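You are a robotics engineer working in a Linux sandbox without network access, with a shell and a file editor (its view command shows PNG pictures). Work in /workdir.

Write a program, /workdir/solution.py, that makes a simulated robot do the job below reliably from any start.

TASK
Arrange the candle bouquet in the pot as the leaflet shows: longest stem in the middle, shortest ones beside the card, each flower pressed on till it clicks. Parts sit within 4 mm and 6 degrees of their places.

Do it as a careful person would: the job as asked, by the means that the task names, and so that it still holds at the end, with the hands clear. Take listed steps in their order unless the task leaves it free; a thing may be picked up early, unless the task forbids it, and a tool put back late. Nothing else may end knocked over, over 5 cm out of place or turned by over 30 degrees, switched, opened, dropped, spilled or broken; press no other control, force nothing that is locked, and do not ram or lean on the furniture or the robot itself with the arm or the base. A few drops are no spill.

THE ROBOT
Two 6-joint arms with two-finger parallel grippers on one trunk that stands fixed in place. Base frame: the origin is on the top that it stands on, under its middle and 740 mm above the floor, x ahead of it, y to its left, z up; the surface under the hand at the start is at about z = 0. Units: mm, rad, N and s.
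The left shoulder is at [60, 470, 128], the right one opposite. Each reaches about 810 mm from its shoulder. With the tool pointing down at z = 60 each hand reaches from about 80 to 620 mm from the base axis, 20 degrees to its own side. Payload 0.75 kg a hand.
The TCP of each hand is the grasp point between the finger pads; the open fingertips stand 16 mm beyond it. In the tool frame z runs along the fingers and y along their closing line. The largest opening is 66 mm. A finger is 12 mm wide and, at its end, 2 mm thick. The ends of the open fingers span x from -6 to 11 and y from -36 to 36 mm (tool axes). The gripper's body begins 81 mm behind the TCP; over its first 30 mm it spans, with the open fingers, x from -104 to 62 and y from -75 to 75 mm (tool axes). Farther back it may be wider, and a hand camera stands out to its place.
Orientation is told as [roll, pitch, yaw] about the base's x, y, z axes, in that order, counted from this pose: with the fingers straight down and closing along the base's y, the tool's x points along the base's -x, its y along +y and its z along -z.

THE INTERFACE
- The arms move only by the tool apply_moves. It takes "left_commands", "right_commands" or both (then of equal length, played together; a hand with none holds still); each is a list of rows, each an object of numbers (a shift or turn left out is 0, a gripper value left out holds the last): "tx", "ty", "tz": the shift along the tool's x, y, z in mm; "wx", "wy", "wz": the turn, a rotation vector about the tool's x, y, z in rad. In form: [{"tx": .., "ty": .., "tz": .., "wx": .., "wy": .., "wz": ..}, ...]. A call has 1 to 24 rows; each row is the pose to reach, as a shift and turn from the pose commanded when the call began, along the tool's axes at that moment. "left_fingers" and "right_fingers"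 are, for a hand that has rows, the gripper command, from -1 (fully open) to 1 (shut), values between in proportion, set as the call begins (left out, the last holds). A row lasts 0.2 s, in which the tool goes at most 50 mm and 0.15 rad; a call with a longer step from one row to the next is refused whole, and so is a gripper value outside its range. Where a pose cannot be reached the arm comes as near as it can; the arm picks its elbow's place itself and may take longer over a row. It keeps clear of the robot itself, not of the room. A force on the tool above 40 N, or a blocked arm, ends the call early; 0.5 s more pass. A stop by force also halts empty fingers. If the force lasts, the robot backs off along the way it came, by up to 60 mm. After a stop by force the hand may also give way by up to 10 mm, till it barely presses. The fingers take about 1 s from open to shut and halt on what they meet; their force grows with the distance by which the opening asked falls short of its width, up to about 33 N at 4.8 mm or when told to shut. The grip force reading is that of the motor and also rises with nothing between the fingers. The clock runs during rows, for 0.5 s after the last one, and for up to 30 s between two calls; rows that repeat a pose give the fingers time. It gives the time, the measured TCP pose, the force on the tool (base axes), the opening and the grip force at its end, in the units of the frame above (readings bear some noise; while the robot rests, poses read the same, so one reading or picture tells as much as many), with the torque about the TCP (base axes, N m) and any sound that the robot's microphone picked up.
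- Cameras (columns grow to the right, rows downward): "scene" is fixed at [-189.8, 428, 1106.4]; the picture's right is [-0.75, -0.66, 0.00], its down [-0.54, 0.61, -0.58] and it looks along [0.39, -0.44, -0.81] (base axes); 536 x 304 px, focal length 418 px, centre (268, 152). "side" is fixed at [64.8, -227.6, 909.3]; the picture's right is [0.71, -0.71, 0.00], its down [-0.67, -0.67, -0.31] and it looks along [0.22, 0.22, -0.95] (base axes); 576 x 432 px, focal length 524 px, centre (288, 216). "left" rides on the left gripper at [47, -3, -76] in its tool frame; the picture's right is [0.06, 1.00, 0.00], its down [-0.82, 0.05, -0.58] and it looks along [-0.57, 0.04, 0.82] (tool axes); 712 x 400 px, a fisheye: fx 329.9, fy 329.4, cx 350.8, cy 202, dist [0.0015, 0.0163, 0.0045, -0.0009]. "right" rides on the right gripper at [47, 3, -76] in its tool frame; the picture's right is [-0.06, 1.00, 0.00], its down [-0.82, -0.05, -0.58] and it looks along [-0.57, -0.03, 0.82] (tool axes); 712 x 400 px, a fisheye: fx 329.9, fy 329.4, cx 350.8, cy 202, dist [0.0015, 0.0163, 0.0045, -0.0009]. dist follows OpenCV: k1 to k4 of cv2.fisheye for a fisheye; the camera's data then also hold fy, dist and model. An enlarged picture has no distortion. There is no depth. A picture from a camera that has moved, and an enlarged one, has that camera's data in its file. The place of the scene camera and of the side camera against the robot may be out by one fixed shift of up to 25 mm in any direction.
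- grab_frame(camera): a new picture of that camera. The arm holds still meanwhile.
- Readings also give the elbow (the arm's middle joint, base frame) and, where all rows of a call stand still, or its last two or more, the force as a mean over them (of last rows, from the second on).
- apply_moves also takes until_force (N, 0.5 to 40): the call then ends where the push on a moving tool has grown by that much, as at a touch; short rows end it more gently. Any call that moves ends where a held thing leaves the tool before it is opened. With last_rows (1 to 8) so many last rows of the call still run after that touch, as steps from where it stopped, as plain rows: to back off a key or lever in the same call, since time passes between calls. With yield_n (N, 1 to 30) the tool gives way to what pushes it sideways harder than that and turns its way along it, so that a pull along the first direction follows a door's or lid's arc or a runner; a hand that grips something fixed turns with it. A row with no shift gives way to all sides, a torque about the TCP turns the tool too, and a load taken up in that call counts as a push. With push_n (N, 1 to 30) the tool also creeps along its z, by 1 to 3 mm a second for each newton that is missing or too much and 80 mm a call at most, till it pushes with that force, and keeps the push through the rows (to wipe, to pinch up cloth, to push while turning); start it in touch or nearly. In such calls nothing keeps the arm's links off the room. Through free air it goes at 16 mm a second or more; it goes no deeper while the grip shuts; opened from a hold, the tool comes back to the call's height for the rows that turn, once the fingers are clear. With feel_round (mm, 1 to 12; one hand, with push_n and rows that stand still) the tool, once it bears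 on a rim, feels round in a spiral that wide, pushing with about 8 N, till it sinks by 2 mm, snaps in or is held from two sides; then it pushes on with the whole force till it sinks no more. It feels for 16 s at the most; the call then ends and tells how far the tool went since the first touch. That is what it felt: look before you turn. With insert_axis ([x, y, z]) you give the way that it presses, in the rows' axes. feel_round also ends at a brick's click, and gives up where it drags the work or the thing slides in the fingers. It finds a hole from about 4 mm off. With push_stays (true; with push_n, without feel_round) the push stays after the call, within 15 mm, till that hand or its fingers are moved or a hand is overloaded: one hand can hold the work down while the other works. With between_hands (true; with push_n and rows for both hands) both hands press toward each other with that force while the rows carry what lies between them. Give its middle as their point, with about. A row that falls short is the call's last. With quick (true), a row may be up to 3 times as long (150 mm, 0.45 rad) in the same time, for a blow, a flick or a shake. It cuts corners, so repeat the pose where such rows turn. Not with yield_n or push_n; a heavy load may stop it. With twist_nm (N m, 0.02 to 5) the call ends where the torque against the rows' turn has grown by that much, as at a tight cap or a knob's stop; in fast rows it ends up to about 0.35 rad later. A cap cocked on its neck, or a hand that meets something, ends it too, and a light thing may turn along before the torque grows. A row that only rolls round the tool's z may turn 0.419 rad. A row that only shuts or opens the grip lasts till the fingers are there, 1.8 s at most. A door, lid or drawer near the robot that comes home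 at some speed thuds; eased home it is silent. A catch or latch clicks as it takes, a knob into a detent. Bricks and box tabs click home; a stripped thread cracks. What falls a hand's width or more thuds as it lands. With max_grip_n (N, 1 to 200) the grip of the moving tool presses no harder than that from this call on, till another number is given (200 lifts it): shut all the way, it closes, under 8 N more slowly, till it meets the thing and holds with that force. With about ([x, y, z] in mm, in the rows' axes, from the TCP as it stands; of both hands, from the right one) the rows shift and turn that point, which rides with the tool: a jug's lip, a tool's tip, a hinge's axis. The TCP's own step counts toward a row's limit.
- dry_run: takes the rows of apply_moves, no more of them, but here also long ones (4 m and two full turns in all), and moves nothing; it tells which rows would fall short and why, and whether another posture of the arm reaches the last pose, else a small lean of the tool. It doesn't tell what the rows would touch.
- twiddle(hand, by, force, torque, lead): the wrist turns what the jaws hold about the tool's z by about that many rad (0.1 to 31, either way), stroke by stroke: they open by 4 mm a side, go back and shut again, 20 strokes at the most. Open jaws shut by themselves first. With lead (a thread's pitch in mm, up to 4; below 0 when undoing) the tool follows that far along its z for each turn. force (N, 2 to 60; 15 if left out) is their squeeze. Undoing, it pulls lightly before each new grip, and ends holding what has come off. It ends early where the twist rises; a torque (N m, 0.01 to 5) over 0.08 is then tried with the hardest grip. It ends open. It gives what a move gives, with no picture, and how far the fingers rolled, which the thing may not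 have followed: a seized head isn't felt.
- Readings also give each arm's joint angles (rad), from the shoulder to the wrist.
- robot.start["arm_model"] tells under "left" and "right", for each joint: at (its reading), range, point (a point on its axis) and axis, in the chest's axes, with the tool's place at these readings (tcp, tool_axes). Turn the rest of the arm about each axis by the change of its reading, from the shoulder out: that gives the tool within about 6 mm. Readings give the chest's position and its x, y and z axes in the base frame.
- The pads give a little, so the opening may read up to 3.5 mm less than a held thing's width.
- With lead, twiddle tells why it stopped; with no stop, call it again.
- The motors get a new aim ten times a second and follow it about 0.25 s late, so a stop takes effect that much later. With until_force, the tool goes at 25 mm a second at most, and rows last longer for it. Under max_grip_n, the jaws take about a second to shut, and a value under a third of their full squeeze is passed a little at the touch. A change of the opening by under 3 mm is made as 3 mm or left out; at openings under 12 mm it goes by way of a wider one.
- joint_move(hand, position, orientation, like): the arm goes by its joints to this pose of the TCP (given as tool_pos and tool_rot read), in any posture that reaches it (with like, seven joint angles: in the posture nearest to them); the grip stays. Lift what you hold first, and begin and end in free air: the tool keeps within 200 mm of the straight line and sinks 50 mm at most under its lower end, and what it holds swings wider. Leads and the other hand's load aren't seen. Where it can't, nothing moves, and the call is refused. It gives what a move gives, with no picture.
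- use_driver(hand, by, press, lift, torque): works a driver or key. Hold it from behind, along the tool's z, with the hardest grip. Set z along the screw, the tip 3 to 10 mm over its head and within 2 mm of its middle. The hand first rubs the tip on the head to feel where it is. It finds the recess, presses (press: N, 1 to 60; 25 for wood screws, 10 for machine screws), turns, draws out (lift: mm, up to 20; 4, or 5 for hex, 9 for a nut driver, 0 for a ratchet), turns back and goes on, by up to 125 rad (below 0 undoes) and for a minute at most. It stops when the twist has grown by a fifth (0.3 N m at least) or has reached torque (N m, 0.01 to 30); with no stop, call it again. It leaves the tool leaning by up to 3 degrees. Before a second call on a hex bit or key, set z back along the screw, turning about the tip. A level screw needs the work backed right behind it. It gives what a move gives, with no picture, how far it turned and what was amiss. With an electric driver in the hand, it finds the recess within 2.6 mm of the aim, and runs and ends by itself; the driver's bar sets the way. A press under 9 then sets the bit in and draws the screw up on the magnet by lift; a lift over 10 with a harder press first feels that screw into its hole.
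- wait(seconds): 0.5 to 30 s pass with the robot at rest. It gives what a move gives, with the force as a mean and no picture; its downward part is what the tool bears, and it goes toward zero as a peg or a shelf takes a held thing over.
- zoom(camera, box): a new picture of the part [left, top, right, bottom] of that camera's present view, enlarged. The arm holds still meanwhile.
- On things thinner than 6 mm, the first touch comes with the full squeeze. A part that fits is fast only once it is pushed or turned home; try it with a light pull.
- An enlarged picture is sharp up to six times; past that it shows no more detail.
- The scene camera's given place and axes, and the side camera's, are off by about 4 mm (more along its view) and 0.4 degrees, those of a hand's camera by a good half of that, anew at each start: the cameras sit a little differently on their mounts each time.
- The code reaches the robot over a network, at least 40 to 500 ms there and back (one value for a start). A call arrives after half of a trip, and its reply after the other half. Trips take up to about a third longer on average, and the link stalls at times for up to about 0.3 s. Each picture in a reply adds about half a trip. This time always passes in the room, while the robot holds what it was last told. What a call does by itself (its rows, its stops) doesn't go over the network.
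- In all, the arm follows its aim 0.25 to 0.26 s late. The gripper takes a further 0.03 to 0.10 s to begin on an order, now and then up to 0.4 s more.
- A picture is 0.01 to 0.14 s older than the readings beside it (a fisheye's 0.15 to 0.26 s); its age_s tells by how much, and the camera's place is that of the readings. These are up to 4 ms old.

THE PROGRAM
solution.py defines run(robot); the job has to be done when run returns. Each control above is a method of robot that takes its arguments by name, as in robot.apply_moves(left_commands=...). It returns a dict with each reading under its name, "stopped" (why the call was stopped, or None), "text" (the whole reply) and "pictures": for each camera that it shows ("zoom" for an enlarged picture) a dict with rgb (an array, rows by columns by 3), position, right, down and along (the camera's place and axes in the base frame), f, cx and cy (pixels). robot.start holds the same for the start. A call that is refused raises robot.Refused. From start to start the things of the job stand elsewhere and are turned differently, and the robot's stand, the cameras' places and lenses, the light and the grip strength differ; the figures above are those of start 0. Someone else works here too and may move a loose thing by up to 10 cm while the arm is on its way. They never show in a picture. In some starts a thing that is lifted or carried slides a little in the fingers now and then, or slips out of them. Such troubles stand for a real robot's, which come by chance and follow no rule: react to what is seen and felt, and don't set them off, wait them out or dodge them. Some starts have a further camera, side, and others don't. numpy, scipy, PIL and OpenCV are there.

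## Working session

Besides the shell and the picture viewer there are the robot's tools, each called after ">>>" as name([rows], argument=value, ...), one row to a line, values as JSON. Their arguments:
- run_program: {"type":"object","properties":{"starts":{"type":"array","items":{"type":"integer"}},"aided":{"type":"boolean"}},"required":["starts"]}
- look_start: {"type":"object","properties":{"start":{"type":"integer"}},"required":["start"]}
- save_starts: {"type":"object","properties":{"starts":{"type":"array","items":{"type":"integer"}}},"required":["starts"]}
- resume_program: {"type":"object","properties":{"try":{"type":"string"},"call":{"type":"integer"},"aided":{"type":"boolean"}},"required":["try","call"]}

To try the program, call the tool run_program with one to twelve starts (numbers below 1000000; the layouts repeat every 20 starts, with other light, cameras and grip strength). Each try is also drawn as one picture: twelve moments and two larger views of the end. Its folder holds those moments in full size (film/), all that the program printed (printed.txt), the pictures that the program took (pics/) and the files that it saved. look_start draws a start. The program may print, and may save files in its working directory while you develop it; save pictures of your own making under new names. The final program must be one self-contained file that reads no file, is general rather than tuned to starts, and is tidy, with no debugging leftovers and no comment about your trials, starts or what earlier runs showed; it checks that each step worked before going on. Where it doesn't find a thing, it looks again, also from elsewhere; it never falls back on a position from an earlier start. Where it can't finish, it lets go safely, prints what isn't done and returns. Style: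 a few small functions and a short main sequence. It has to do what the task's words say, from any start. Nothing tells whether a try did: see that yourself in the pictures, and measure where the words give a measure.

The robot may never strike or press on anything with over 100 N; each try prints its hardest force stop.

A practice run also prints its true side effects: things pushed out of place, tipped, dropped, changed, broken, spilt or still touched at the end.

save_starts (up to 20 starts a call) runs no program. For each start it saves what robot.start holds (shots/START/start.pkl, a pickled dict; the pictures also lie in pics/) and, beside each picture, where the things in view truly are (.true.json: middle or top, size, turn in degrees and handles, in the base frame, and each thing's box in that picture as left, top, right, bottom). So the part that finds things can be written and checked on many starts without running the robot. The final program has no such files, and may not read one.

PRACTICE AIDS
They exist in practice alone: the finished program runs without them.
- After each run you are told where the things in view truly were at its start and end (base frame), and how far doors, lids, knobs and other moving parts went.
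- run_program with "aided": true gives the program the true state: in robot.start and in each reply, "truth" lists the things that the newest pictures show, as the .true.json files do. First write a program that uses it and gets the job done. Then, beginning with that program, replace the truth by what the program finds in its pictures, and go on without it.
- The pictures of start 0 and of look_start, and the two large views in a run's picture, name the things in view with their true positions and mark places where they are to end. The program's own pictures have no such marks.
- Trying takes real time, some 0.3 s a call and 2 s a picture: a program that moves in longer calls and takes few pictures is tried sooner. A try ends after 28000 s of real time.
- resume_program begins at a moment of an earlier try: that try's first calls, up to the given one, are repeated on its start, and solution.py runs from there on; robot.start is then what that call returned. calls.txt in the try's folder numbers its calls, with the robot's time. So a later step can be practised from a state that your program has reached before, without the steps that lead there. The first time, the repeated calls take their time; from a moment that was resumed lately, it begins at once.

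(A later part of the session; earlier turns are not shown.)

```bash
cd /workdir && ls && wc -l src/*.py dev/*.py && cat mk.sh lg
```

```text
dev
lg
log.txt
mk.sh
old
pics
runs
shots
solution.py
src
start0
    93 src/a_geometry.py
   117 src/b_kit.py
   123 src/c_arm.py
    88 src/d_move.py
   183 src/e_plan.py
   236 src/f_see.py
    90 src/g_pot.py
   178 src/h_survey.py
   269 src/i_work.py
    89 dev/base.py
    42 dev/dry.py
    16 dev/dyn.py
    12 dev/dyn2.py
    16 dev/kin1.py
    53 dev/kin2.py
    32 dev/kin3.py
   103 dev/lib.py
    16 dev/mont.py
    24 dev/pot1.py
    85 dev/pot2.py
    35 dev/prof.py
    92 dev/rec.py
    87 dev/sim.py
    24 dev/t1.py
    26 dev/t2.py
    15 dev/t3.py
    11 dev/t4.py
     8 dev/ts.py
     8 dev/tul.py
  2171 total
#!/bin/bash
cd /workdir; cat src/*.py $@ > solution.py
#!/bin/bash
# lg run [from to] : without a range, the main events only
f=/workdir/runs/$1/log.txt
if [ -z "$2" ]; then grep -E "PLAN|CHECK|TROUBLE|#|END|Trace|Error|MISSING \['" $f | sed -E "s/parts .* MISSING/MISSING/; s/\['(run', ')+/['/; s/ cpu [0-9]+//; s/^ +//; s/ +[0-9]+s / /; s/ +/ /g" | cut -c1-130
else awk -v a=$2 -v b=$3 '$1>=a && $1<=b' $f | grep -v "find_again .* pot" | sed -E "s/^ +//; s/ +[0-9]+s / /; s/ +/ /g; s/(fit|best) //" | cut -c1-170; fi
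```

```bash
cd /workdir && cat src/a_geometry.py src/b_kit.py src/c_arm.py
```

```text
"""Arrange the candle bouquet in the pot, in the order of the leaflet.

Both arms are calibrated on the pot and the parts are found with the hand cameras.
Each part is then carried over its place, lined up in pictures from two sides, set
in, and looked at again. Lengths are in mm; a pose is a 4 x 4 matrix.
"""
from contextlib import suppress
from copy import copy
from dataclasses import dataclass, replace
from itertools import product

import cv2
import numpy as np
from numpy.linalg import inv, norm
from scipy import ndimage
from scipy.optimize import least_squares
from scipy.sparse.csgraph import dijkstra
from scipy.spatial.distance import cdist
from scipy.spatial.transform import Rotation

RANDOM = np.random.default_rng(0)


class Trouble(Exception):
    """A step did not work."""


class NoWay(Trouble):
    """An arm cannot get to where it should."""


class Refusal(Trouble):
    """The robot did not make a move."""


# ---------------------------------------------------------------- geometry

def unit(v):
    return v / (norm(v, axis=-1, keepdims=True) + 1e-12)


def shift(v):
    pose = np.tile(np.eye(4), np.shape(v)[:-1] + (1, 1))
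    pose[..., :3, 3] = v
    return pose


def rise(height):
    return shift(np.multiply.outer(height, [0, 0, 1]))


def spin(angle, i=0, j=1):
    pose = np.tile(np.eye(4), np.shape(angle) + (1, 1))
    pose[..., i, i] = pose[..., j, j] = np.cos(angle)
    pose[..., j, i], pose[..., i, j] = np.sin(angle), -np.sin(angle)
    return pose


def pitch(angle):
    return spin(angle, 2, 0)


def twist(v):
    """The pose with this shift and rotation vector."""
    pose = shift(v[:3])
    pose[:3, :3] = cv2.Rodrigues(np.array(v[3:], float))[0]
    return pose


def untwist(pose):
    return np.concatenate([pose[..., :3, 3], Rotation.from_matrix(pose[..., :3, :3]).as_rotvec()], -1)


def carry(pose, points):
    return np.asarray(points, float) @ np.swapaxes(pose[..., :3, :3], -1, -2) + pose[..., None, :3, 3]


def pointing(origin, axis):
    """The pose at origin with its z along axis and its y level."""
    lean = np.arctan2(norm(axis[:2]), axis[2])
    return shift(origin) @ spin(np.arctan2(axis[1], axis[0])) @ pitch(lean)


def nearest_turn(pose, other):
    """pose, turned about its z to be as like other as it can."""
    m = inv(pose) @ other
    return pose @ spin(np.arctan2(m[1, 0] - m[0, 1], m[0, 0] + m[1, 1]))


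def grid(*axes):
    return np.stack(np.meshgrid(*axes, indexing='ij'), -1)


# ---------------------------------------------------------------- the kit

@dataclass(eq=False)
class Kind:
    """A sort of thing. Its origin is at its foot (the pot's: on its top), z along its axis."""
    name: str
    colour: str
    shapes: list                # (colour, convex pieces whose joint outline shows in it)
    solids: list                # (radius, z0, z1) or (half x, half y, z0, z1)
    length: float = 0
    centre: float = 0           # the height of its bulk
    turns: np.ndarray = None    # the turns about z that leave it as it is
    grasps: list = None
    ragged: tuple = (0, 0)      # the heights between which leaves or petals blur its outline


@dataclass(eq=False)
class Grasp:
    tool: np.ndarray            # in the thing's axes
    width: float
    cost: float


@dataclass(eq=False)
class Thing:
    kind: Kind
    pose: np.ndarray

    @property
    def middle(self):
        return (self.pose @ rise(self.kind.centre))[:3, 3]


def lathe(*profile):
    """Points of a solid of revolution, from (radius, height) pairs."""
    a = np.linspace(0, 2 * np.pi, 36, endpoint=False)
    return np.vstack([np.c_[r * np.cos(a), r * np.sin(a), 0 * a + z] for r, z in profile])


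def brick(x, y, *heights):
    return grid([-x, x], [-y, y], heights).reshape(-1, 3)


def pinches(at, tilts, depth, width, cost=0):
    """Grasps along y of the pose at, leaning by tilts (degrees) from pointing down its z."""
    return [Grasp(at @ pitch(np.pi - np.radians(tilt)) @ spin(roll) @ shift([-3.7, 0, -depth]), width,
                  cost + abs(tilt - 25) / 30) for tilt, roll in product(tilts, (0, np.pi))]


TURNS = spin(np.radians(np.arange(0, 360, 10)))


def stem(name, top):
    pieces = [lathe((2.2, 0), (3.5, 1.3), (3.5, 10), (3.5, 20), (3.5, top - 18)),
              lathe((3.5, top - 18), (8, top - 11), (8, top - 9)), lathe((2.5, top - 9), (2.5, top - 1.5), (1.6, top))]
    solids = [(3.5, 0, top), (8, top - 25, top - 9), (12, top - 19, top - 12)]
    grasps = []
    for z in range(37, top - 35, 4 if top < 100 else 12):
        grasps += pinches(rise(z), (45, 55, 65, 75, 90), 7, 7, z / 100) + pinches(rise(z), (70, 90), 12.5, 7, 1.5)
    return Kind(name, 'green', [('green', pieces)], solids, top, top / 2, TURNS, grasps, (top - 33, top - 11.5))


def flower(name, colour, top, waist, *profile):
    radius = max(r for r, _ in profile)
    solids = [(radius, 6, profile[-1][1]), (radius - 6, 0, top)]
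    grasps = pinches(rise(waist), range(0, 141, 10), 6, 2 * radius)
    return Kind(name, colour, [(colour, [lathe(*profile)])], solids, top, .44 * top, TURNS, grasps, (profile[1][1] + .3, top))


def greeting_pick():
    edges = rise(52) @ spin(np.pi / 2)
    grasps = pinches(edges, (20, 25, 30, 40, 50, 60, 75, 90), 10, 42) + pinches(edges, (60, 75, 90), 14, 42, 1)
    grasps += pinches(rise(54), range(0, 81, 20), 7, 4)
    shapes = [('white', [brick(21, 2, 39, 64)]), ('stick', [np.r_[brick(4, 1, 0), brick(5, 2, 1, 39)]])]
    return Kind('greeting pick', 'white', shapes, [(21, 2, 39, 64), (5, 2, 0, 39)], 64, 52, TURNS[::18], grasps)


def hole(x, y):
    return 'hole', [lathe((3.78, -1.83)) + [x, y, 0], lathe((5.4, 0)) + [x, y, 0]]


def slot(x, y):
    return 'hole', [brick(5.3, 2.3, -1.3) + [x, y, 0], brick(6.6, 3.6, 0) + [x, y, 0]]


LONG, MEDIUM, SHORT = stem('long stem', 160), stem('medium stem', 122), stem('short stem', 84)
PEONY = flower('peony', 'pink', 39, 19, (11.2, 0), (22.2, 8.8), (23.1, 14), (23.3, 20), (22.1, 26), (20.3, 30))
TULIP = flower('tulip', 'purple', 45, 18, (10.2, 0), (15.9, 10.1), (16.6, 17), (16.5, 24), (15.4, 31), (12.2, 38))
ROSE = flower('rose', 'yellow', 37, 17, (10.6, 0), (18.2, 9.5), (19, 15), (19.1, 21), (18, 27), (17.5, 29.3))
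FLOWERS, CARD = (PEONY, TULIP, ROSE), greeting_pick()
HOLES = [(LONG, PEONY, 0, 4), (MEDIUM, TULIP, 34, 32), (MEDIUM, TULIP, -34, 32),
         (SHORT, ROSE, 38, -20), (SHORT, ROSE, -38, -20)]
SLOT, DEPTH, SHORT_BY, PEG, POT_TOP = (0, -46), 30, 8, 9, 75
POT_BODY = Kind('pot', 'clay', [('clay', [lathe((61.9, -72.6), (62, -3.3), (58.7, 0))])], [(62, -POT_TOP, 0)])
POT = Kind('pot', 'clay', POT_BODY.shapes + [slot(*SLOT)] + [hole(x, y) for *_, x, y in HOLES], POT_BODY.solids)
BLOCK = Kind('block', 'wood', [('wood', [brick(85, 55, 0, 26)])], [(85, 55, 0, 28)], 28, 14)
# The parts in the leaflet's order, each with its place in the pot's axes.
PLACES = [Thing(stem, shift([x, y, -DEPTH])) for stem, _, x, y in HOLES]
PLACES += [Thing(flower, shift([x, y, stem.length - DEPTH - PEG])) for stem, flower, x, y in HOLES]
PLACES += [Thing(CARD, shift([*SLOT, -DEPTH]))]
STEM_UNDER = dict(zip(PLACES[5:10], PLACES))
KIT = [BLOCK] + [place.kind for place in PLACES]


def distance(thing, points):
    """How far the points are from the thing's surface."""
    back = inv(thing.pose).astype(np.float32)
    x, y, z = (back[:3, :3] @ points.reshape(-1, 3).T.astype(np.float32) + back[:3, 3:])
    radial, result = np.sqrt(x * x + y * y), np.inf
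    for *half, z0, z1 in thing.kind.solids:
        side = radial - half[0] if len(half) == 1 else np.maximum(abs(x) - half[0], abs(y) - half[1])
        end = np.maximum(z0 - z, z - z1)
        corner = np.sqrt(side * side + end * end)
        result = np.minimum(result, np.where((side > 0) & (end > 0), corner, np.maximum(side, end)))
    return result.reshape(points.shape[:-1])


# ---------------------------------------------------------------- an arm

SIDES = {'left': -1, 'right': 1}
LOWEST = np.array([-3.0, -1.75, 0.3, -2.95, -1.75, -2.95])
HIGHEST = np.array([3.0, 1.17, 3.0, 2.95, 2.1, 2.95])
SAG = np.array([0, 16, 6, 0, 2, 0]) / 1e3               # how far the joints rest beyond their command
FRICTION = np.array([3, 13, 5, 3.5, 3.5, 3.5]) / 1e3    # how far they trail it
# The spread of what calibration finds: joint zeros, base, wrist give, camera place and turn.
SPREAD = np.r_[np.radians([1, 1, 1, 3, 3, 3]), 6, 6, 6, np.radians([.4, .4]), 2, 2, 2, np.radians([.3] * 3)]
DOWNWARD = np.diag([-1., 1, -1])
REST = np.array([.35, -.3, 1.5, 0, 1.8, -1.2])         # out of the way, with the table in view
OPEN, SPARE = 66, 16                                    # the widest opening; by how much it exceeds a part


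def links(side, q):
    """The poses of the elbow, the wrist and the tool at joint angles q."""
    q = np.moveaxis(q, -1, 0)
    elbow = shift([60, -470 * side, 128]) @ spin(side * q[0]) @ pitch(q[1]) @ shift([60, 0, 300]) @ pitch(q[2])
    wrist = elbow @ rise(300) @ spin(side * q[3])
    return elbow, wrist, wrist @ pitch(q[4]) @ spin(side * q[5]) @ rise(199.8)


def joints(side, tool, near):
    """The joint angles for a tool pose, with the wrist turned over if that is nearer to near."""
    x, y, z = np.moveaxis(tool[..., :3, 3] - 199.8 * tool[..., :3, 2] - [60, -470 * side, 128], -1, 0)
    upper, crook, heading = np.hypot(60, 300), np.arctan2(60, 300), np.arctan2(y, x)
    bend = np.arccos(np.clip((x * x + y * y + z * z - upper ** 2 - 300 ** 2) / (600 * upper), -1, 1))
    lift = np.arctan2(np.hypot(x, y), z) - np.arctan2(300 * np.sin(bend), upper + 300 * np.cos(bend))
    m = pitch(-lift - bend) @ spin(-heading) @ tool
    q = np.stack([side * heading, lift - crook, bend + crook, side * np.arctan2(m[..., 1, 2], m[..., 0, 2]),
                  np.arccos(np.clip(m[..., 2, 2], -1, 1)), side * np.arctan2(m[..., 2, 1], -m[..., 2, 0])], -1)
    over = q * [1, 1, 1, 1, -1, 1] - np.pi * np.sign(q) * [0, 0, 0, 1, 0, 1]
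    here, there = (norm(v - near, axis=-1) + 9 * (slack(v) < 0) for v in (q, over))
    return np.where((there < here)[..., None], over, q)


def slack(q):
    """How far the joints are from their limits."""
    return np.minimum(q - LOWEST, HIGHEST - q).min(-1)


def hand_balls(gap):
    """Balls (x, y, z, radius) that fill the hand, in the tool's axes."""
    balls = [(-1.5, y, -86, 23) for y in range(-57, 58, 19)]
    balls += [(-80, 0, -111, 37), (-45, 0, -108, 24), (47, 0, -81, 16), (28, 0, -81, 14),
              (-9, 0, -125, 38), (-9, 0, -160, 38), (0, 0, -200, 44)]
    for z in (15.3, 10, 4, -3, -11, -21, -33, -46, -60):
        radius = min(1 + .2 * (16.5 - z), 14)
        x0, x1 = np.interp(z, [-72, -47, 16.5], [-22, -29, -1.2]), np.interp(z, [-72, -48, -33, 16.5], [22, 29, 19.5, 8.7])
        balls += [(x, s * (gap / 2 + radius), z, radius) for x in np.linspace(x0 + .8 * radius, x1 - .8 * radius, 3)
                  for s in (-1, 1)]
    return np.array(balls)


def lens(picture):
    pose = shift(picture['position'])
    pose[:3, :3] = np.c_[picture['right'], picture['down'], picture['along']]
    return pose


class Arm:
    def __init__(self, robot, hand, readings):
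        self.robot, self.hand, self.side, self.readings = robot, hand, SIDES[hand], readings
        self.camera = robot.start['pictures'][hand]
        self.mount = inv(self.reading()) @ lens(self.camera)
        self.calibration, self.bias = np.zeros(len(SPREAD)), np.zeros(6)
        self.command, self.opening = self.q - SAG, OPEN
        self.load = None        # the thing held, with its pose in the tool's axes
        self.width = 0          # of what the fingers hold
        self.white = None       # the camera's colour cast

    def read(self, name):
        return self.readings[f'{self.hand}_{name}']

    def reading(self):
        pose = shift(self.read('tool_pos'))
        pose[:3, :3] = Rotation.from_euler('xyz', self.read('tool_rot')).as_matrix() @ DOWNWARD
        return pose

    @property
    def q(self):
        return joints(self.side, self.reading(), np.delete(self.read('joint angles'), 2))

    def play(self, q, calibration):
        """By how much the joints truly stand beyond their readings q."""
        _, wrist, tool = links(self.side, q)
        torque = np.cross(.095 * tool[..., :3, 2] - .008 * tool[..., :3, 0], [0, 0, -8.8])
        play = np.zeros(q.shape) + calibration[:6]
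        play[..., 3] += (.0105 + calibration[9]) * (torque * wrist[..., :3, 2]).sum(-1) * self.side
        play[..., 4] += (.0105 + calibration[10]) * (torque * wrist[..., :3, 1]).sum(-1)
        return play

    def tool(self, q=None):
        """The true pose of the tool, now or at joint readings q."""
        q = self.q if q is None else q
        return shift(self.calibration[6:9]) @ links(self.side, q + self.play(q, self.calibration))[2]

    def eye(self, q):
        """The true pose of the camera at joint readings q."""
        return self.tool(q) @ shift(self.calibration[11:14]) @ self.mount @ twist(np.r_[0, 0, 0, self.calibration[14:]])

    def solve(self, tool, near=None):
        """The joint readings at which the tool truly has this pose."""
        q = joints(self.side, shift(-self.calibration[6:9]) @ tool, self.command if near is None else near)
        return q - self.play(q - self.calibration[:6], self.calibration)

    def balls(self, q, gap, load=None):
        """Centres and radii of balls that fill the forearm, the hand and its load."""
        balls = hand_balls(gap)
        for *half, z0, z1 in load.kind.solids if load else ():
            radius = max(half)
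            ends = min(z0 + radius, (z0 + z1) / 2), max(z1 - radius, (z0 + z1) / 2)
            centres = (load.pose @ rise(np.linspace(*ends, int((ends[1] - ends[0]) / 12) + 1)))[:, :3, 3]
            balls = np.r_[balls, np.c_[centres, [radius] * len(centres)]]
        elbow, _, tool = shift(self.calibration[6:9]) @ np.array(links(self.side, q + self.play(q, self.calibration)))
        forearm = carry(elbow, np.outer(range(0, 300, 50), [0, 0, 1]))
        return np.concatenate([forearm, carry(tool, balls[:, :3])], -2), np.r_[[42] * 6, balls[:, 3]]

    def body(self):
        """The balls (x, y, z, radius) that fill the forearm and the hand now."""
        centres, radii = self.balls(self.q[None], self.read('finger_gap'))
        return np.c_[centres[0], radii]
```

```bash
cd /workdir && cat src/d_move.py src/e_plan.py
```

```text
    def call(self, control, **arguments):
        """Run a control of the robot; a stop or a refusal is a trouble."""
        try:
            reply = getattr(self.robot, control)(**arguments)
        except self.robot.Refused as refusal:
            raise Refusal(f'refused: {refusal}')
        self.readings.update(reply)
        self.readings['clicked'] |= 'snap' in str(reply.get('heard'))
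        if reply.get('stopped'):
            self.command = self.q - SAG
            raise Trouble(reply['stopped'])
        return reply

    def swing(self, q, halvings=4):
        """Go straight in joint space; what the robot refuses as a whole, in halves."""
        pose = links(self.side, q - SAG)[2]
        try:
            self.call('joint_move', hand=self.hand, position=pose[:3, 3].tolist(), like=np.insert(q - SAG, 2, 0).tolist(),
                      orientation=Rotation.from_matrix(pose[:3, :3] @ DOWNWARD).as_euler('xyz').tolist())
        except Refusal:
            if not halvings:
                raise
            for goal in (self.q + q) / 2, q:
                self.swing(goal, halvings - 1)
        self.command = q - SAG

    def glide(self, way, step, rest=0):
        """Command the joint angles of way in turn, in rows of about step mm."""
        start, commands = inv(links(self.side, self.command)[2]), [self.command]
        for q in way:
            move = untwist(inv(links(self.side, commands[-1])[2]) @ links(self.side, q)[2])
            count = max(norm(move[:3]), 300 * norm(move[3:])) / step
            commands += list(np.linspace(commands[-1], q, int(min(count, 20 / len(way) - 1)) + 2)[1:])
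        rows = [dict(zip(('tx', 'ty', 'tz', 'wx', 'wy', 'wz'), untwist(start @ pose).tolist()))
                for pose in links(self.side, np.array(commands[1:] + commands[-1:] * rest))[2]]
        self.call('apply_moves', **{f'{self.hand}_commands': rows, f'{self.hand}_fingers': 1 - 2 * self.opening / OPEN})
        self.command = commands[-1]

    def grip(self, opening):
        self.opening = opening
        self.glide([self.command], 1, rest=3)

    def holds(self):
        return max(self.width - 6, .5) < self.read('finger_gap') < self.width + 4

    def reach(self, tool):
        q = self.solve(tool)
        if slack(q) < -.04:
            raise Trouble('out of reach')
        return q

    def slide(self, tool, step=10):
        """Go straight to a pose nearby, leading each joint by its friction."""
        now = self.tool()
        move = untwist(inv(now) @ tool)
        way = np.array([self.reach(now @ twist(move * share)) for share in (.25, .5, .75, 1)])
        self.glide(way - SAG + self.bias + np.clip(way[-1] - self.q, -FRICTION, FRICTION), step, rest=2)

    def settle(self, tool, back, tolerance=1., tries=3):
        """Come to a pose from a little way back, so that every joint arrives moving."""
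        q = self.reach(tool)
        run = q - self.solve(shift(back) @ tool, q)
        run = np.sign(run) * np.maximum(abs(run), 2.5 * FRICTION)
        for _ in range(tries):
            self.glide([q - run - SAG + self.bias, q - SAG + self.bias + np.sign(run) * FRICTION], 8, rest=2)
            if norm((self.tool()[:3, 3] - tool[:3, 3]) * [1, 1, .5]) < tolerance:
                return
            self.bias = np.clip(self.bias + .5 * (q - self.q), -FRICTION, FRICTION)

    def creep(self, tool):
        """Come to a pose close by without first going back, by urging on the joints that fall short."""
        self.slide(tool, 3)
        for _ in range(10):
            if norm((self.tool()[:3, 3] - tool[:3, 3]) * [1, 1, .4]) < .7:
                return
            self.glide([self.command + .7 * (self.reach(tool) - self.q)], 2, rest=1)

    def lower(self, tool, force, step=5):
        """Sink to a pose, holding the line, till there, bearing with force or clicked; tell what height is left."""
        for _ in range(40):
            height = self.tool()[2, 3] - tool[2, 3]
            if height < 1 or self.read('force')[2] > force or self.readings['clicked']:
                break
            level, below = self.reach(rise(height) @ tool), self.reach(rise(max(height - step, 0)) @ tool)
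            self.glide([self.command + .6 * (level - self.q) + below - level], 2)
        return height


# ---------------------------------------------------------------- planning

class Room:
    """What the arms have to keep clear of."""

    def __init__(self, robot):
        self.readings = dict(robot.start, clicked=False)
        self.arms = [Arm(robot, hand, self.readings) for hand in SIDES]
        self.calibrated = False
        self.pot = None
        self.loose = []
        self.placed = {}        # for each of the PLACES that is filled, the part in it
        self.unseen = 190       # the height up to which anything may stand, till the table has been seen
        self.far, self.left = 440, 360
        self.setbacks = 0       # troubles since a part was last put somewhere

    def other(self, arm):
        return self.arms[arm is self.arms[0]]

    def things(self, but=None):
        return [thing for thing in [self.pot, *self.placed.values(), *self.loose] if thing and thing is not but]

    def held(self):
        return [Thing(arm.load.kind, arm.tool() @ arm.load.pose) for arm in self.arms if arm.load]

    def space(self, points, things):
        """The free space round points: to the things, the table, the leaflet, other kits and the trunk."""
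        x, y, z = np.moveaxis(points.astype(np.float32), -1, 0)
        trunk = np.hypot(x, y)
        free = [z - self.unseen, .8 * (self.far - x) + .58 * z, np.maximum(self.left - y, z - 100), x + 150,
                np.maximum(600 - abs(y), z - 250), trunk - 28, np.maximum(trunk - 58, z - 70)]
        return np.minimum.reduce(free + [distance(thing, points) for thing in things])

    def clearance(self, arm, q, gap, things, load=None):
        centres, radii = arm.balls(q, gap, load)
        return (self.space(centres, things) - radii).min(-1)

    def apart(self, arm, q, other_q):
        """How far the arm at q is from the other arm at other_q."""
        other = self.other(arm)
        (a, ra), (b, rb) = arm.balls(q, arm.opening, arm.load), other.balls(other_q[None], other.opening, other.load)
        a, ra, b, rb = a[:, ra > 5], ra[ra > 5], b[0, rb > 5], rb[rb > 5]
        square = (a * a).sum(-1)[..., None] + (b * b).sum(-1) - 2 * a @ b.T
        return (np.sqrt(abs(square)) - ra[:, None] - rb).min((1, 2))

    def safety(self, arm, q):
        free = self.clearance(arm, q, arm.read('finger_gap'), self.things(), arm.load)
        return np.minimum(free, self.apart(arm, q, self.other(arm).q) - 20)


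def passable(room, arm, a, b, margins, wide):
    """Whether the way from joint angles a to b is clear by wide; near its ends it may be as tight as they are."""
    ends = arm.balls(np.linspace(a, b, 5), OPEN)[0]
    length = norm(np.diff(ends, axis=0), axis=-1).max(-1).sum()
    share = np.linspace(0, 1, int(length / 20) + 3)[1:-1]
    need = np.minimum(margins[0] + .1 * length * share, margins[1] + .1 * length * (1 - share)) - 3
    for part in (slice(1, None, 3), slice(None)):
        if len(share[part]) and (room.safety(arm, a + np.outer(share[part], b - a)) < np.minimum(need[part], wide)).any():
            return False
    return True


def scatter(arm, ends):
    """Joint angles round the ends of a way: raised, drawn back, folded towards the rest pose, with the wrist turned."""
    tools, (up, back, inward, fold, unwind, stir) = arm.tool(ends), RANDOM.random((6, 45, 2, 1)) ** 1.5
    home = unit(([60, -470 * arm.side, 0] - tools[:, :3, 3]) * [1, 1, 0])
    q = arm.solve(shift(up * [0, 0, 280] - 100 * back * tools[:, :3, 2] + 220 * inward * home) @ tools, ends)
    wrist = np.arange(6) > 2
    q += fold * np.where(wrist, unwind, 1) * (REST - q) + wrist * stir * RANDOM.normal(0, .7, q.shape)
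    return np.r_[[REST], q[slack(q) > 0]]


def detour(room, arm, goal, wide):
    """A short way to goal that is clear by wide; or None."""
    ends = np.array([arm.q, goal])
    nodes = scatter(arm, ends)
    nodes = np.r_[ends, nodes[room.safety(arm, nodes) > wide]]
    margin, free = room.safety(arm, nodes), set()
    tight = np.r_[0, 0, 80 / np.minimum(margin[2:], 150)]
    cost = norm((nodes[:, None] - nodes) * [1, 1, 1, .3, .4, .2], axis=-1) * (2 + tight + tight[:, None]) + .8
    for _ in range(200):
        following, legs = dijkstra(cost, indices=1, return_predecessors=True)[1], [(0, 0)]
        if following[0] < 0:
            break
        while legs[-1][1] != 1:
            legs.append((legs[-1][1], following[legs[-1][1]]))
        for i, j in legs[1:]:
            if (i, j) not in free and not passable(room, arm, nodes[i], nodes[j], margin[[i, j]], wide):
                cost[i, j] = cost[j, i] = np.inf
                break
            free.add((i, j))
        else:
            return [nodes[j] for _, j in legs[1:]]


def travel(room, arm, *goals):
    """Go to one of the goals (joint angles), by as wide a way as can be found."""
    for wide, goal in product((40, 40, 28, 28, 18, 18, 18, 12, 12, 12), goals):
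        way = detour(room, arm, goal, wide)
        if way:
            for q in way:
                arm.swing(q)
            return
    raise NoWay(f'no free way for the {arm.hand} arm')


def park(room, arm):
    if abs(arm.q - REST).max() > .1:
        travel(room, arm, REST)
    if not arm.load and arm.opening < OPEN:
        arm.grip(OPEN)


def rate(room, arm, part, pose, grasps):
    """For each grasp and turn, by what margin the arm can come, hold the part at pose, and go."""
    tools = pose @ part.kind.turns @ np.array([grasp.tool for grasp in grasps])[:, None]
    widths = np.array([grasp.width for grasp in grasps])
    q = arm.solve(tools, np.zeros(6))
    stages = [(arm.solve(tools @ rise(-d), q), SPARE) for d in (0, 20, 45)]
    stages += [(arm.solve(rise(d) @ tools, q), 0) for d in (20, 45)]
    free = np.min([np.minimum(60 * slack(v) + 2, 40 * (abs(v[..., 4]) - .1)) for v, _ in stages], 0)
    free[np.max([abs(v - q).max(-1) for v, _ in stages], 0) > .7] = -9
    for (v, spare), width in product(stages, np.unique(widths)):
        live = (free > 0) & (widths == width)[:, None]
        free[live] = np.minimum(free[live], room.clearance(arm, v[live], width + spare, room.things(but=part)))
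    free[free > 0] = np.minimum(free[free > 0], room.apart(arm, stages[2][0][free > 0], REST) - 45)
    roomy = free.copy()
    for height in 40, 90:
        v = arm.solve(rise(height) @ tools[free > 0] @ rise(-45), q[free > 0])
        roomy[free > 0] = np.minimum(roomy[free > 0], room.clearance(arm, v, widths.min() + SPARE, room.things(but=part)))
    own = []
    for grasp in grasps:
        balls = hand_balls(grasp.width + SPARE)
        own.append((distance(Thing(part.kind, inv(grasp.tool)), balls[:, :3]) - balls[:, 3]).min())
    return np.minimum(free, np.clip(np.add(own, 3), -9, 7)[:, None]) + roomy.clip(0, 30) / 10


@dataclass(eq=False)
class Move:
    """One arm takes the part in this grasp, for a place in the bouquet or else for a spot on the table."""
    merit: float
    arm: Arm
    part: Thing
    grasp: Grasp
    place: Thing = None
    spot: np.ndarray = None


def best_move(room, part, goal):
    moves, grasps = [], part.kind.grasps
    for arm in room.arms:
        pick, put = (rate(room, arm, part, pose, grasps) for pose in (part.pose, goal))
        for grasp, turn, margin in zip(grasps, pick.argmax(1), np.minimum(pick.max(1), put.max(1))):
            merit = margin - grasp.cost - 3 * max(3 - margin, 0)
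            moves.append(Move(merit, arm, part, replace(grasp, tool=part.kind.turns[turn] @ grasp.tool)))
    return max(moves, key=lambda move: move.merit)


def free_spots(room, kind, count):
    """Poses in which a part may be put down on the open table."""
    points = RANDOM.uniform([120, -250, 0], [400, 200, 0], (300, 3))
    free = np.minimum.reduce([distance(thing, points) for thing in room.things()] + [norm(points, axis=1) - 70])
    points = points[np.argsort(-np.minimum(free, 60 + kind.length / 3) - RANDOM.random(300))[:count]]
    lying = rise(min(kind.solids[0][:-2]) + 2) @ spin(np.pi / 2, 1, 2) @ rise(-kind.centre)
    return [shift(point) @ (rise(1) if kind in FLOWERS and i % 2 else spin(RANDOM.uniform(0, 7)) @ lying)
            for i, point in enumerate(points)]


def release_pose(room, place):
    """Where a part is let go: a flower pressed home, the others just short of the floor of their hole."""
    return room.pot.pose @ place.pose @ rise(0 if place in STEM_UNDER else SHORT_BY)


def plan(room, part, place):
    """Bring the part to its place, or first to a spot on the table where it can be taken better."""
    goal = release_pose(room, place)
    best = replace(best_move(room, part, goal), place=place)
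    for spot in free_spots(room, part.kind, 16) if best.merit < 1 else ():
        first = best_move(room, part, spot)
        merit = min(first.merit, best_move(room, Thing(part.kind, spot), goal).merit) - 2
        if merit > best.merit:
            best = replace(first, merit=merit, spot=spot)
    return best
```

```bash
cd /workdir && cat src/f_see.py src/g_pot.py
```

```text
# ---------------------------------------------------------------- seeing

# From which hue to which (degrees), and how strong.
COLOURS = {'clay': (14, 31.3, .6), 'wood': (31.3, 42.5, .45), 'yellow': (41, 68, .8), 'green': (70, 150, .4),
           'purple': (-130, -34, .3), 'pink': (-42, 16, .36), 'print': (-20, 22, .3), 'stick': (29, 42, .5),
           'leaf': (58, 150, .25)}


def tones(rgb):
    """Two colour differences and the brightness, all as logarithms."""
    r, g, b = np.moveaxis(np.log(cv2.GaussianBlur(rgb.astype(np.float32), (0, 0), .8) + 6), -1, 0)
    return np.dstack([r - (g + b) / 2, .866 * (g - b), np.maximum(np.maximum(r, g), b)])


def table_tone(rgb):
    tone = tones(rgb).reshape(-1, 3)
    grey = tone[(norm(tone[:, :2], axis=1) < .25) & (tone[:, 2] > np.percentile(tone[:, 2], 90) - .8)]
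    return np.median(grey, 0)


def ramp(x, low, high):
    return np.clip((x - low) / (high - low), 0, 1)


def likeness(tone, colour):
    """How much these tones, taken against the table's, look like the colour."""
    strength, light = np.hypot(tone[..., 0], tone[..., 1]), tone[..., 2]
    if colour == 'hole':
        return -light / .6
    if colour == 'dark':
        return ramp(light, -.55, -.7) * (1 - likeness(tone, 'green'))
    if colour == 'table':
        return (strength < .2) & (abs(light) < .35)
    if colour == 'white':
        return np.maximum(ramp(strength, .45, .3) * np.clip(1.2 + 1.5 * light, 0, 2), likeness(tone, 'print'))
    hue, (low, high, usual) = np.degrees(np.arctan2(tone[..., 1], tone[..., 0])), COLOURS[colour]
    if colour in ('green', 'yellow'):       # in the pot's glow a stem turns dark olive, and a rose deep orange
        low = low - (28 * ramp(light, -.5, -.9) if colour == 'green' else 6 * ramp(strength, .7, .9))
    shade = np.clip(.6 - 1.5 * light, 0, 1.4) if colour == 'stick' else 1
    return ramp(np.minimum(hue - low, high - hue), -1.5, 1.5) * ramp(strength / usual, .2, .9) * shade


def pixels(camera, x, y, z):
    """Where points, given in the camera's axes, are in its picture."""
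    if camera.get('model') == 'fisheye':
        off = np.hypot(x, y) + 1e-9
        angle = np.arctan2(off, z)
        z = off / (angle * np.polyval([*camera['dist'][::-1], 1], angle * angle) + 1e-9)
    return np.stack([camera['cx'] + camera['f'] * x / z, camera['cy'] + camera.get('fy', camera['f']) * y / z], -1)


class View:
    """A picture from a hand camera: the whole frame, or enlarged round some points."""

    def __init__(self, room, arm, points=None, border=25):
        arm.call('wait', seconds=.5)
        self.room, self.arm, self.q = room, arm, arm.q
        self.hands = np.vstack([each.body() for each in room.arms])
        self.other_tool = room.other(arm).tool()
        if points is None:
            self.camera = arm.call('grab_frame', camera=arm.hand)['pictures'][arm.hand]
        else:
            spots = pixels(arm.camera, *carry(inv(arm.eye(self.q)), points).T)
            size = np.array(arm.camera['rgb'].shape[1::-1])
            half = np.clip(np.ptp(spots, axis=0).max() / 2 + border, 50, 195)
            centre = np.clip((spots.min(0) + spots.max(0)) / 2, half, size - half)
            box = np.r_[centre - half, centre + half].astype(int).tolist()
            self.camera = arm.call('zoom', camera=arm.hand, box=box)['pictures']['zoom']
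        rgb = self.camera.pop('rgb')
        if arm.white is None:
            arm.white = table_tone(rgb)
        self.tone = (tones(rgb) - arm.white).astype(np.float32)
        self.offset = inv(arm.reading() @ arm.mount) @ lens(self.camera)
        self.place()

    def place(self):
        self.pose = self.arm.eye(self.q) @ self.offset

    def project(self, points):
        return pixels(self.camera, *np.moveaxis(carry(inv(self.pose), points), -1, 0))

    def shows(self, spots):
        return ((spots > 2) & (spots < np.array(self.tone.shape[1::-1]) - 3)).all(-1)

    def sample(self, spots):
        spots = spots.astype(np.float32)
        return cv2.remap(self.tone, spots[..., 0], spots[..., 1], cv2.INTER_LINEAR, borderMode=cv2.BORDER_REPLICATE)


def outline(view, pose, pieces, is_hole):
    """Points on the outline of convex pieces, or of a hole through them, with their normals in the picture."""
    hulls = []
    for piece in pieces:
        piece = carry(pose, piece)
        ring = piece[cv2.convexHull(view.project(piece).astype(np.float32), returnPoints=False)[:, 0]]
        corners = view.project(ring)
        sides = np.roll(corners, -1, 0) - corners
        arc = np.r_[0, np.cumsum(norm(sides, axis=1))]
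        marks = np.linspace(0, arc[-1], int(np.clip(arc[-1] / 10, 16, 120)), endpoint=False)
        points = np.stack([np.interp(marks, arc, np.r_[v, v[0]]) for v in ring.T], 1)
        normals = unit(sides[:, ::-1] * [1, -1])
        hulls.append((points, normals[np.searchsorted(arc, marks, 'right') - 1], normals, (normals * corners).sum(1)))
    kept = []
    for hull in hulls:
        spots, keep = view.project(hull[0]), np.ones(len(hull[0]), bool)
        for other in hulls:
            if other is not hull:
                outside = (spots @ other[2].T - other[3]).max(1)
                keep &= outside < 0 if is_hole else outside > 2
        kept.append(np.c_[hull[0], hull[1]][keep & view.shows(spots)])
    return np.split(np.vstack(kept), [3], 1)


def screened(points, eyes, balls, things, colour=None):
    """Whether the points are hidden from the eyes by balls or things, or stand before a thing of their colour."""
    way, steps = unit(eyes - points)[..., None, :], np.arange(-128, 130, 5)
    rays, offsets = points[..., None, :] + way * steps[:, None], balls[:, :3] - points[..., None, :]
    along, reach = (offsets * way).sum(-1), norm(eyes - points, axis=-1)[..., None] - balls[:, 3] - 10
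    hidden = ((along > 0) & (along < reach) & ((offsets ** 2).sum(-1) - along ** 2 < (balls[:, 3] + 2.5) ** 2)).any(-1)
    for thing in things:
        hidden |= (distance(thing, rays if thing.kind.colour == colour else rays[..., steps > 3, :]) < 1).any(-1)
    return hidden


def others(room, thing):
    """All that is known in the room, but for the thing itself."""
    things = room.things() + room.held()
    alike = [other for other in things if other.kind.name == thing.kind.name]
    itself = min(alike, key=lambda other: norm(other.middle - thing.middle), default=None)
    return [other for other in things if other is not itself]


def edges(view, pose, kind, reach, things):
    """The outline points in plain sight, their normals in the picture, how far out the edge lies (nan: none), their weight."""
    found = []
    for colour, pieces in kind.shapes:
        points, normals = outline(view, pose, pieces, colour == 'hole')
        plain = ~screened(points, view.pose[:3, 3], view.hands, things, colour)
        points, normals = points[plain], normals[plain]
        if not len(points):
            continue
        steps = np.arange(-26.5, 27) * reach / 20
        scale = view.camera['f'] / carry(inv(view.pose), points)[:, 2:]
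        tone = view.sample(view.project(points)[:, None] + (steps * scale)[..., None] * normals[:, None])
        total = np.cumsum(likeness(tone, colour), 1)
        contrast = (2 * total[:, 6:47] - total[:, :41] - total[:, 12:53]) / 6
        best = (contrast * (1 - .3 * np.linspace(-1, 1, 41) ** 2)).argmax(1)
        out = np.where(contrast.max(1) > .4, (best - 20) * reach / 20, np.nan)
        ragged = np.searchsorted(kind.ragged, carry(inv(pose), points)[:, 2]) == 1
        found.append(np.c_[points, normals, out, np.where(ragged, .05, 1)])
    return np.vstack(found + [np.zeros((0, 7))])


def fit(thing, views, spread, pivot=0, shake=.05, reaches=(8, 5, 3, 2, 1.5)):
    """The thing's pose that brings its outline onto the edges in the views, and the share that then matches.

    spread tells how far it may be off: sideways, up, in tilt and in turn, about the point pivot up its axis.
    shake tells how far each camera may be off, and the views are corrected by what is found.
    """
    centre, things = (thing.pose @ rise(pivot))[:3, 3], others(views[0].room, thing)
    prior = 1 / np.r_[np.repeat(spread, [2, 1, 2, 1]), [shake] * 2 * len(views)] ** 2
    total, pose = np.zeros(len(prior)), thing.pose
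    for reach in reaches:
        rows, gaps, weights, shown = [], [], [], np.zeros(2)
        for i, view in enumerate(views):
            found = edges(view, pose, thing.kind, reach, things)
            shown += len(found), found[:, 6].sum()
            points, normals, out, weight = np.split(found[np.isfinite(found[:, 5])], [3, 5, 6], 1)
            local = carry(inv(view.pose), points)
            across = np.c_[normals, -(normals * local[:, :2]).sum(1) / local[:, 2]] @ view.pose[:3, :3].T
            rows.append(np.c_[across, np.cross(points - centre - total[:3], across), np.kron(np.eye(len(views))[i], normals)])
            gaps.append(out[:, 0])
            weights.append(weight[:, 0])
        rows, gaps, weights, step = np.vstack(rows), np.concatenate(gaps), np.concatenate(weights), np.zeros(len(prior))
        for scale in (reach, reach / 2, reach / 4, reach / 4):
            trust = rows.T * weights / (1 + weights ** .5 * ((gaps - rows @ step) / scale) ** 2) ** 2
            step = np.linalg.solve(trust @ rows + np.diag(prior), trust @ gaps - prior * total)
        total += step
        pose = shift(centre) @ twist(total[:6]) @ shift(-centre) @ thing.pose
        for view, nudge in zip(views, step[6:].reshape(-1, 2)):
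            view.pose = view.pose @ shift(np.r_[-nudge, 0])
    matched = weights @ np.exp(-weights ** .5 * (1.5 * (gaps - rows @ step) / reach) ** 2)
    return pose, matched / (shown[1] + 1e-9) * min(shown[0] / 30, 1)


def sight(room, arm, eyes, thing):
    """The share of the thing that stands out plainly for this arm's camera, from each of the eyes."""
    points = np.vstack([piece for _, pieces in thing.kind.shapes for piece in pieces])
    points = points[np.searchsorted(thing.kind.ragged, points[:, 2]) != 1]
    points = carry(thing.pose, points[::len(points) // 30 + 1])
    return 1 - screened(points, eyes[:, None], room.other(arm).body(), others(room, thing), thing.kind.colour).mean(1)


def turn_to(room, arm, points, slopes, known=(), things=(), closest=160, roll=.6):
    """Point the arm's camera at the points, from above by slopes (degrees), across the known views, things in sight."""
    middle, count = (points.min(0) + points.max(0)) / 2, 3000
    closest = max(closest, 2.2 * norm(points - middle, axis=1).max())
    away = closest + 250 * RANDOM.random(count) ** 2
    eyes = shift(middle) @ spin(RANDOM.uniform(0, 2 * np.pi, count)) @ pitch(np.radians(90 + RANDOM.uniform(*slopes, count)))
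    eyes = eyes @ rise(-away)
    tools = eyes @ spin(RANDOM.normal(0, roll, count)) @ pitch(RANDOM.uniform(.35, .5, count)) @ shift(-arm.mount[:3, 3])
    q = arm.solve(tools)
    alike = np.max([abs(eyes[:, :3, 2] @ unit(middle - pose[:3, 3])) for pose in known] + [np.zeros(count)], 0)
    cost = 2 * alike ** 2 + (away - closest) / 200 + .08 * norm(q - arm.q, axis=1)
    good = np.flatnonzero((slack(q) > .15) & (abs(q[:, 4]) > .3) & (tools[:, 2, 3] > 75))
    margin = room.safety(arm, q[good])
    cost[good] -= np.minimum(margin, 50) / 50
    good = good[margin > 18]
    good = good[np.argsort(cost[good])[:200]]
    for thing in things:
        cost[good] -= 4 * sight(room, arm, eyes[good, :3, 3], thing)
    travel(room, arm, *q[good[np.argsort(cost[good])[:5]]])


def corners(thing, inset=0):
    """Points round a thing."""
    rings = [lathe((max(half) - inset, z0 + inset), (max(half) - inset, z1 - inset)) for *half, z0, z1 in thing.kind.solids]
    return carry(thing.pose, np.vstack(rings)[::6])


def look(room, arm, things, slopes, known=(), frame=None):
    """An enlarged view of the things, or of the points frame, from a new place."""
    frame = np.vstack([corners(thing) for thing in things]) if frame is None else frame
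    turn_to(room, arm, frame, slopes, known, things)
    return View(room, arm, frame)


def best_fit(things, views, *spread, **options):
    """The best of some guesses, fitted to the views, and its match."""
    poses, results = [view.pose for view in views], []
    for thing in things:
        pose, match = fit(thing, views, *spread, **options)
        results.append((Thing(thing.kind, pose), match))
        for view, pose in zip(views, poses):
            view.pose = pose
    return max(results, key=lambda result: result[1])
# ---------------------------------------------------------------- finding the pot, and calibrating on it

SWEEP = [(230, 150), (380, 170), (330, 20), (380, -50), (330, -210), (140, -120)]
TABLE = grid(np.arange(0, 541, 4), np.arange(-360, 361, 4), np.arange(2, 180, 4)).astype(np.float32)


def sweep(room):
    """Whole frames of the table from above, from many sides, taken by empty hands."""
    views, arms = [], [arm for arm in room.arms if not arm.load]
    for x, y in SWEEP:
        arm = arms[0 if y > 0 else -1]
        park(room, room.other(arm))
        for slopes in (45, 60), (60, 85):
            with suppress(NoWay):
                turn_to(room, arm, np.array([[x, y, 40]]), slopes, [view.pose for view in views[-2:]], closest=270)
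                views.append(View(room, arm))
    park(room, arm)
    return views


def fit_body(pose, view):
    return fit(Thing(POT_BODY, pose), [view], [30, 30, .05, .001], -30, reaches=(60, 40, 25, 15, 8, 5))


def move_pot(room, pose):
    for thing in room.placed.values():
        thing.pose = pose @ inv(room.pot.pose) @ thing.pose
    room.pot = room.pot or Thing(POT, pose)
    room.pot.pose = pose


def find_pot(room, views):
    """The pot stands where most views show clay, turned so that its holes fall on dark spots."""
    points = TABLE[:, :, 13]
    votes = sum(likeness(view.sample(spots), 'clay') * view.shows(spots)
                for view in views for spots in [view.project(points)])
    votes = ndimage.gaussian_filter(votes, 8)
    pose, darkness = shift([*points.reshape(-1, 3)[votes.argmax(), :2], POT_TOP]), 0
    turns = spin(np.radians(np.arange(0, 360, 2)))
    for view in views:
        seen, match = fit_body(pose, view)
        light = view.sample(view.project(carry(seen @ turns, [[x, y, -1] for *_, x, y in HOLES + [SLOT]])))[..., 2]
        darkness = darkness + (np.median(light) - light).clip(0, .6).sum(1) * (match > .4)
    pose = pose @ turns[ndimage.gaussian_filter1d(darkness, 1.5, mode='wrap').argmax()]
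    pot, _ = best_fit([Thing(POT, pose)], views, [9, .01, 1e-4, .05], shake=2, reaches=(25, 12, 8, 6, 5))
    if not darkness.any():
        raise Trouble('the pot is not to be seen')
    move_pot(room, pot.pose)


def adjust(room, sightings):
    """Fit the pot's place and both arms' calibrations to all sightings of the pot."""
    def misfit(x):
        room.pot.pose = shift([*x[:2], POT_TOP]) @ spin(x[2])
        gaps = [x[3:]]
        for arm, values in zip(room.arms, x[3:].reshape(2, -1)):
            arm.calibration = values * SPREAD
            if sightings[arm]:
                q, seen = map(np.array, zip(*sightings[arm]))
                gaps += list(untwist(inv(room.pot.pose) @ arm.eye(q) @ seen) / np.repeat([.7, .0035], 3))
        return np.concatenate(gaps)

    start = np.r_[untwist(room.pot.pose)[[0, 1, 5]], np.ravel([arm.calibration / SPREAD for arm in room.arms])]
    misfit(least_squares(misfit, start, loss='soft_l1', f_scale=2, ftol=1e-4).x)


def calibrate(room, sightings, slopes, count):
    """Add about count sightings of the pot for each arm."""
    for arm in room.arms:
        park(room, room.other(arm))
        seen = sightings[arm]
        wanted = len(seen) + count
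        for _ in range(2 * count):
            turn_to(room, arm, corners(room.pot), slopes, [arm.eye(q) for q, _ in seen], [room.pot], roll=1.)
            view = View(room, arm, corners(room.pot), 25 if seen else 70)
            pose, match = fit_body(room.pot.pose, view)
            limit = max(80 / (1 + len(seen)), 16)
            if match < .2 or norm((pose - room.pot.pose)[:3, 3]) > limit:
                raise Trouble('the pot is not where it was')
            turned = [Thing(POT, pose @ spin(angle)) for angle in (-.12, 0, .12)]
            pot, match = best_fit(turned, [view], [9, 9, .1, .1], reaches=(6, 4, 3, 2, 1.5))
            if match > .6 and norm(untwist(inv(room.pot.pose) @ pot.pose)[3:]) < limit / 300:
                seen.append((view.q, view.offset @ inv(view.pose) @ pot.pose))
                adjust(room, sightings)
            if len(seen) == wanted:
                break
        if len(seen) < 3:
            raise Trouble(f'the {arm.hand} camera does not make out the pot')
```

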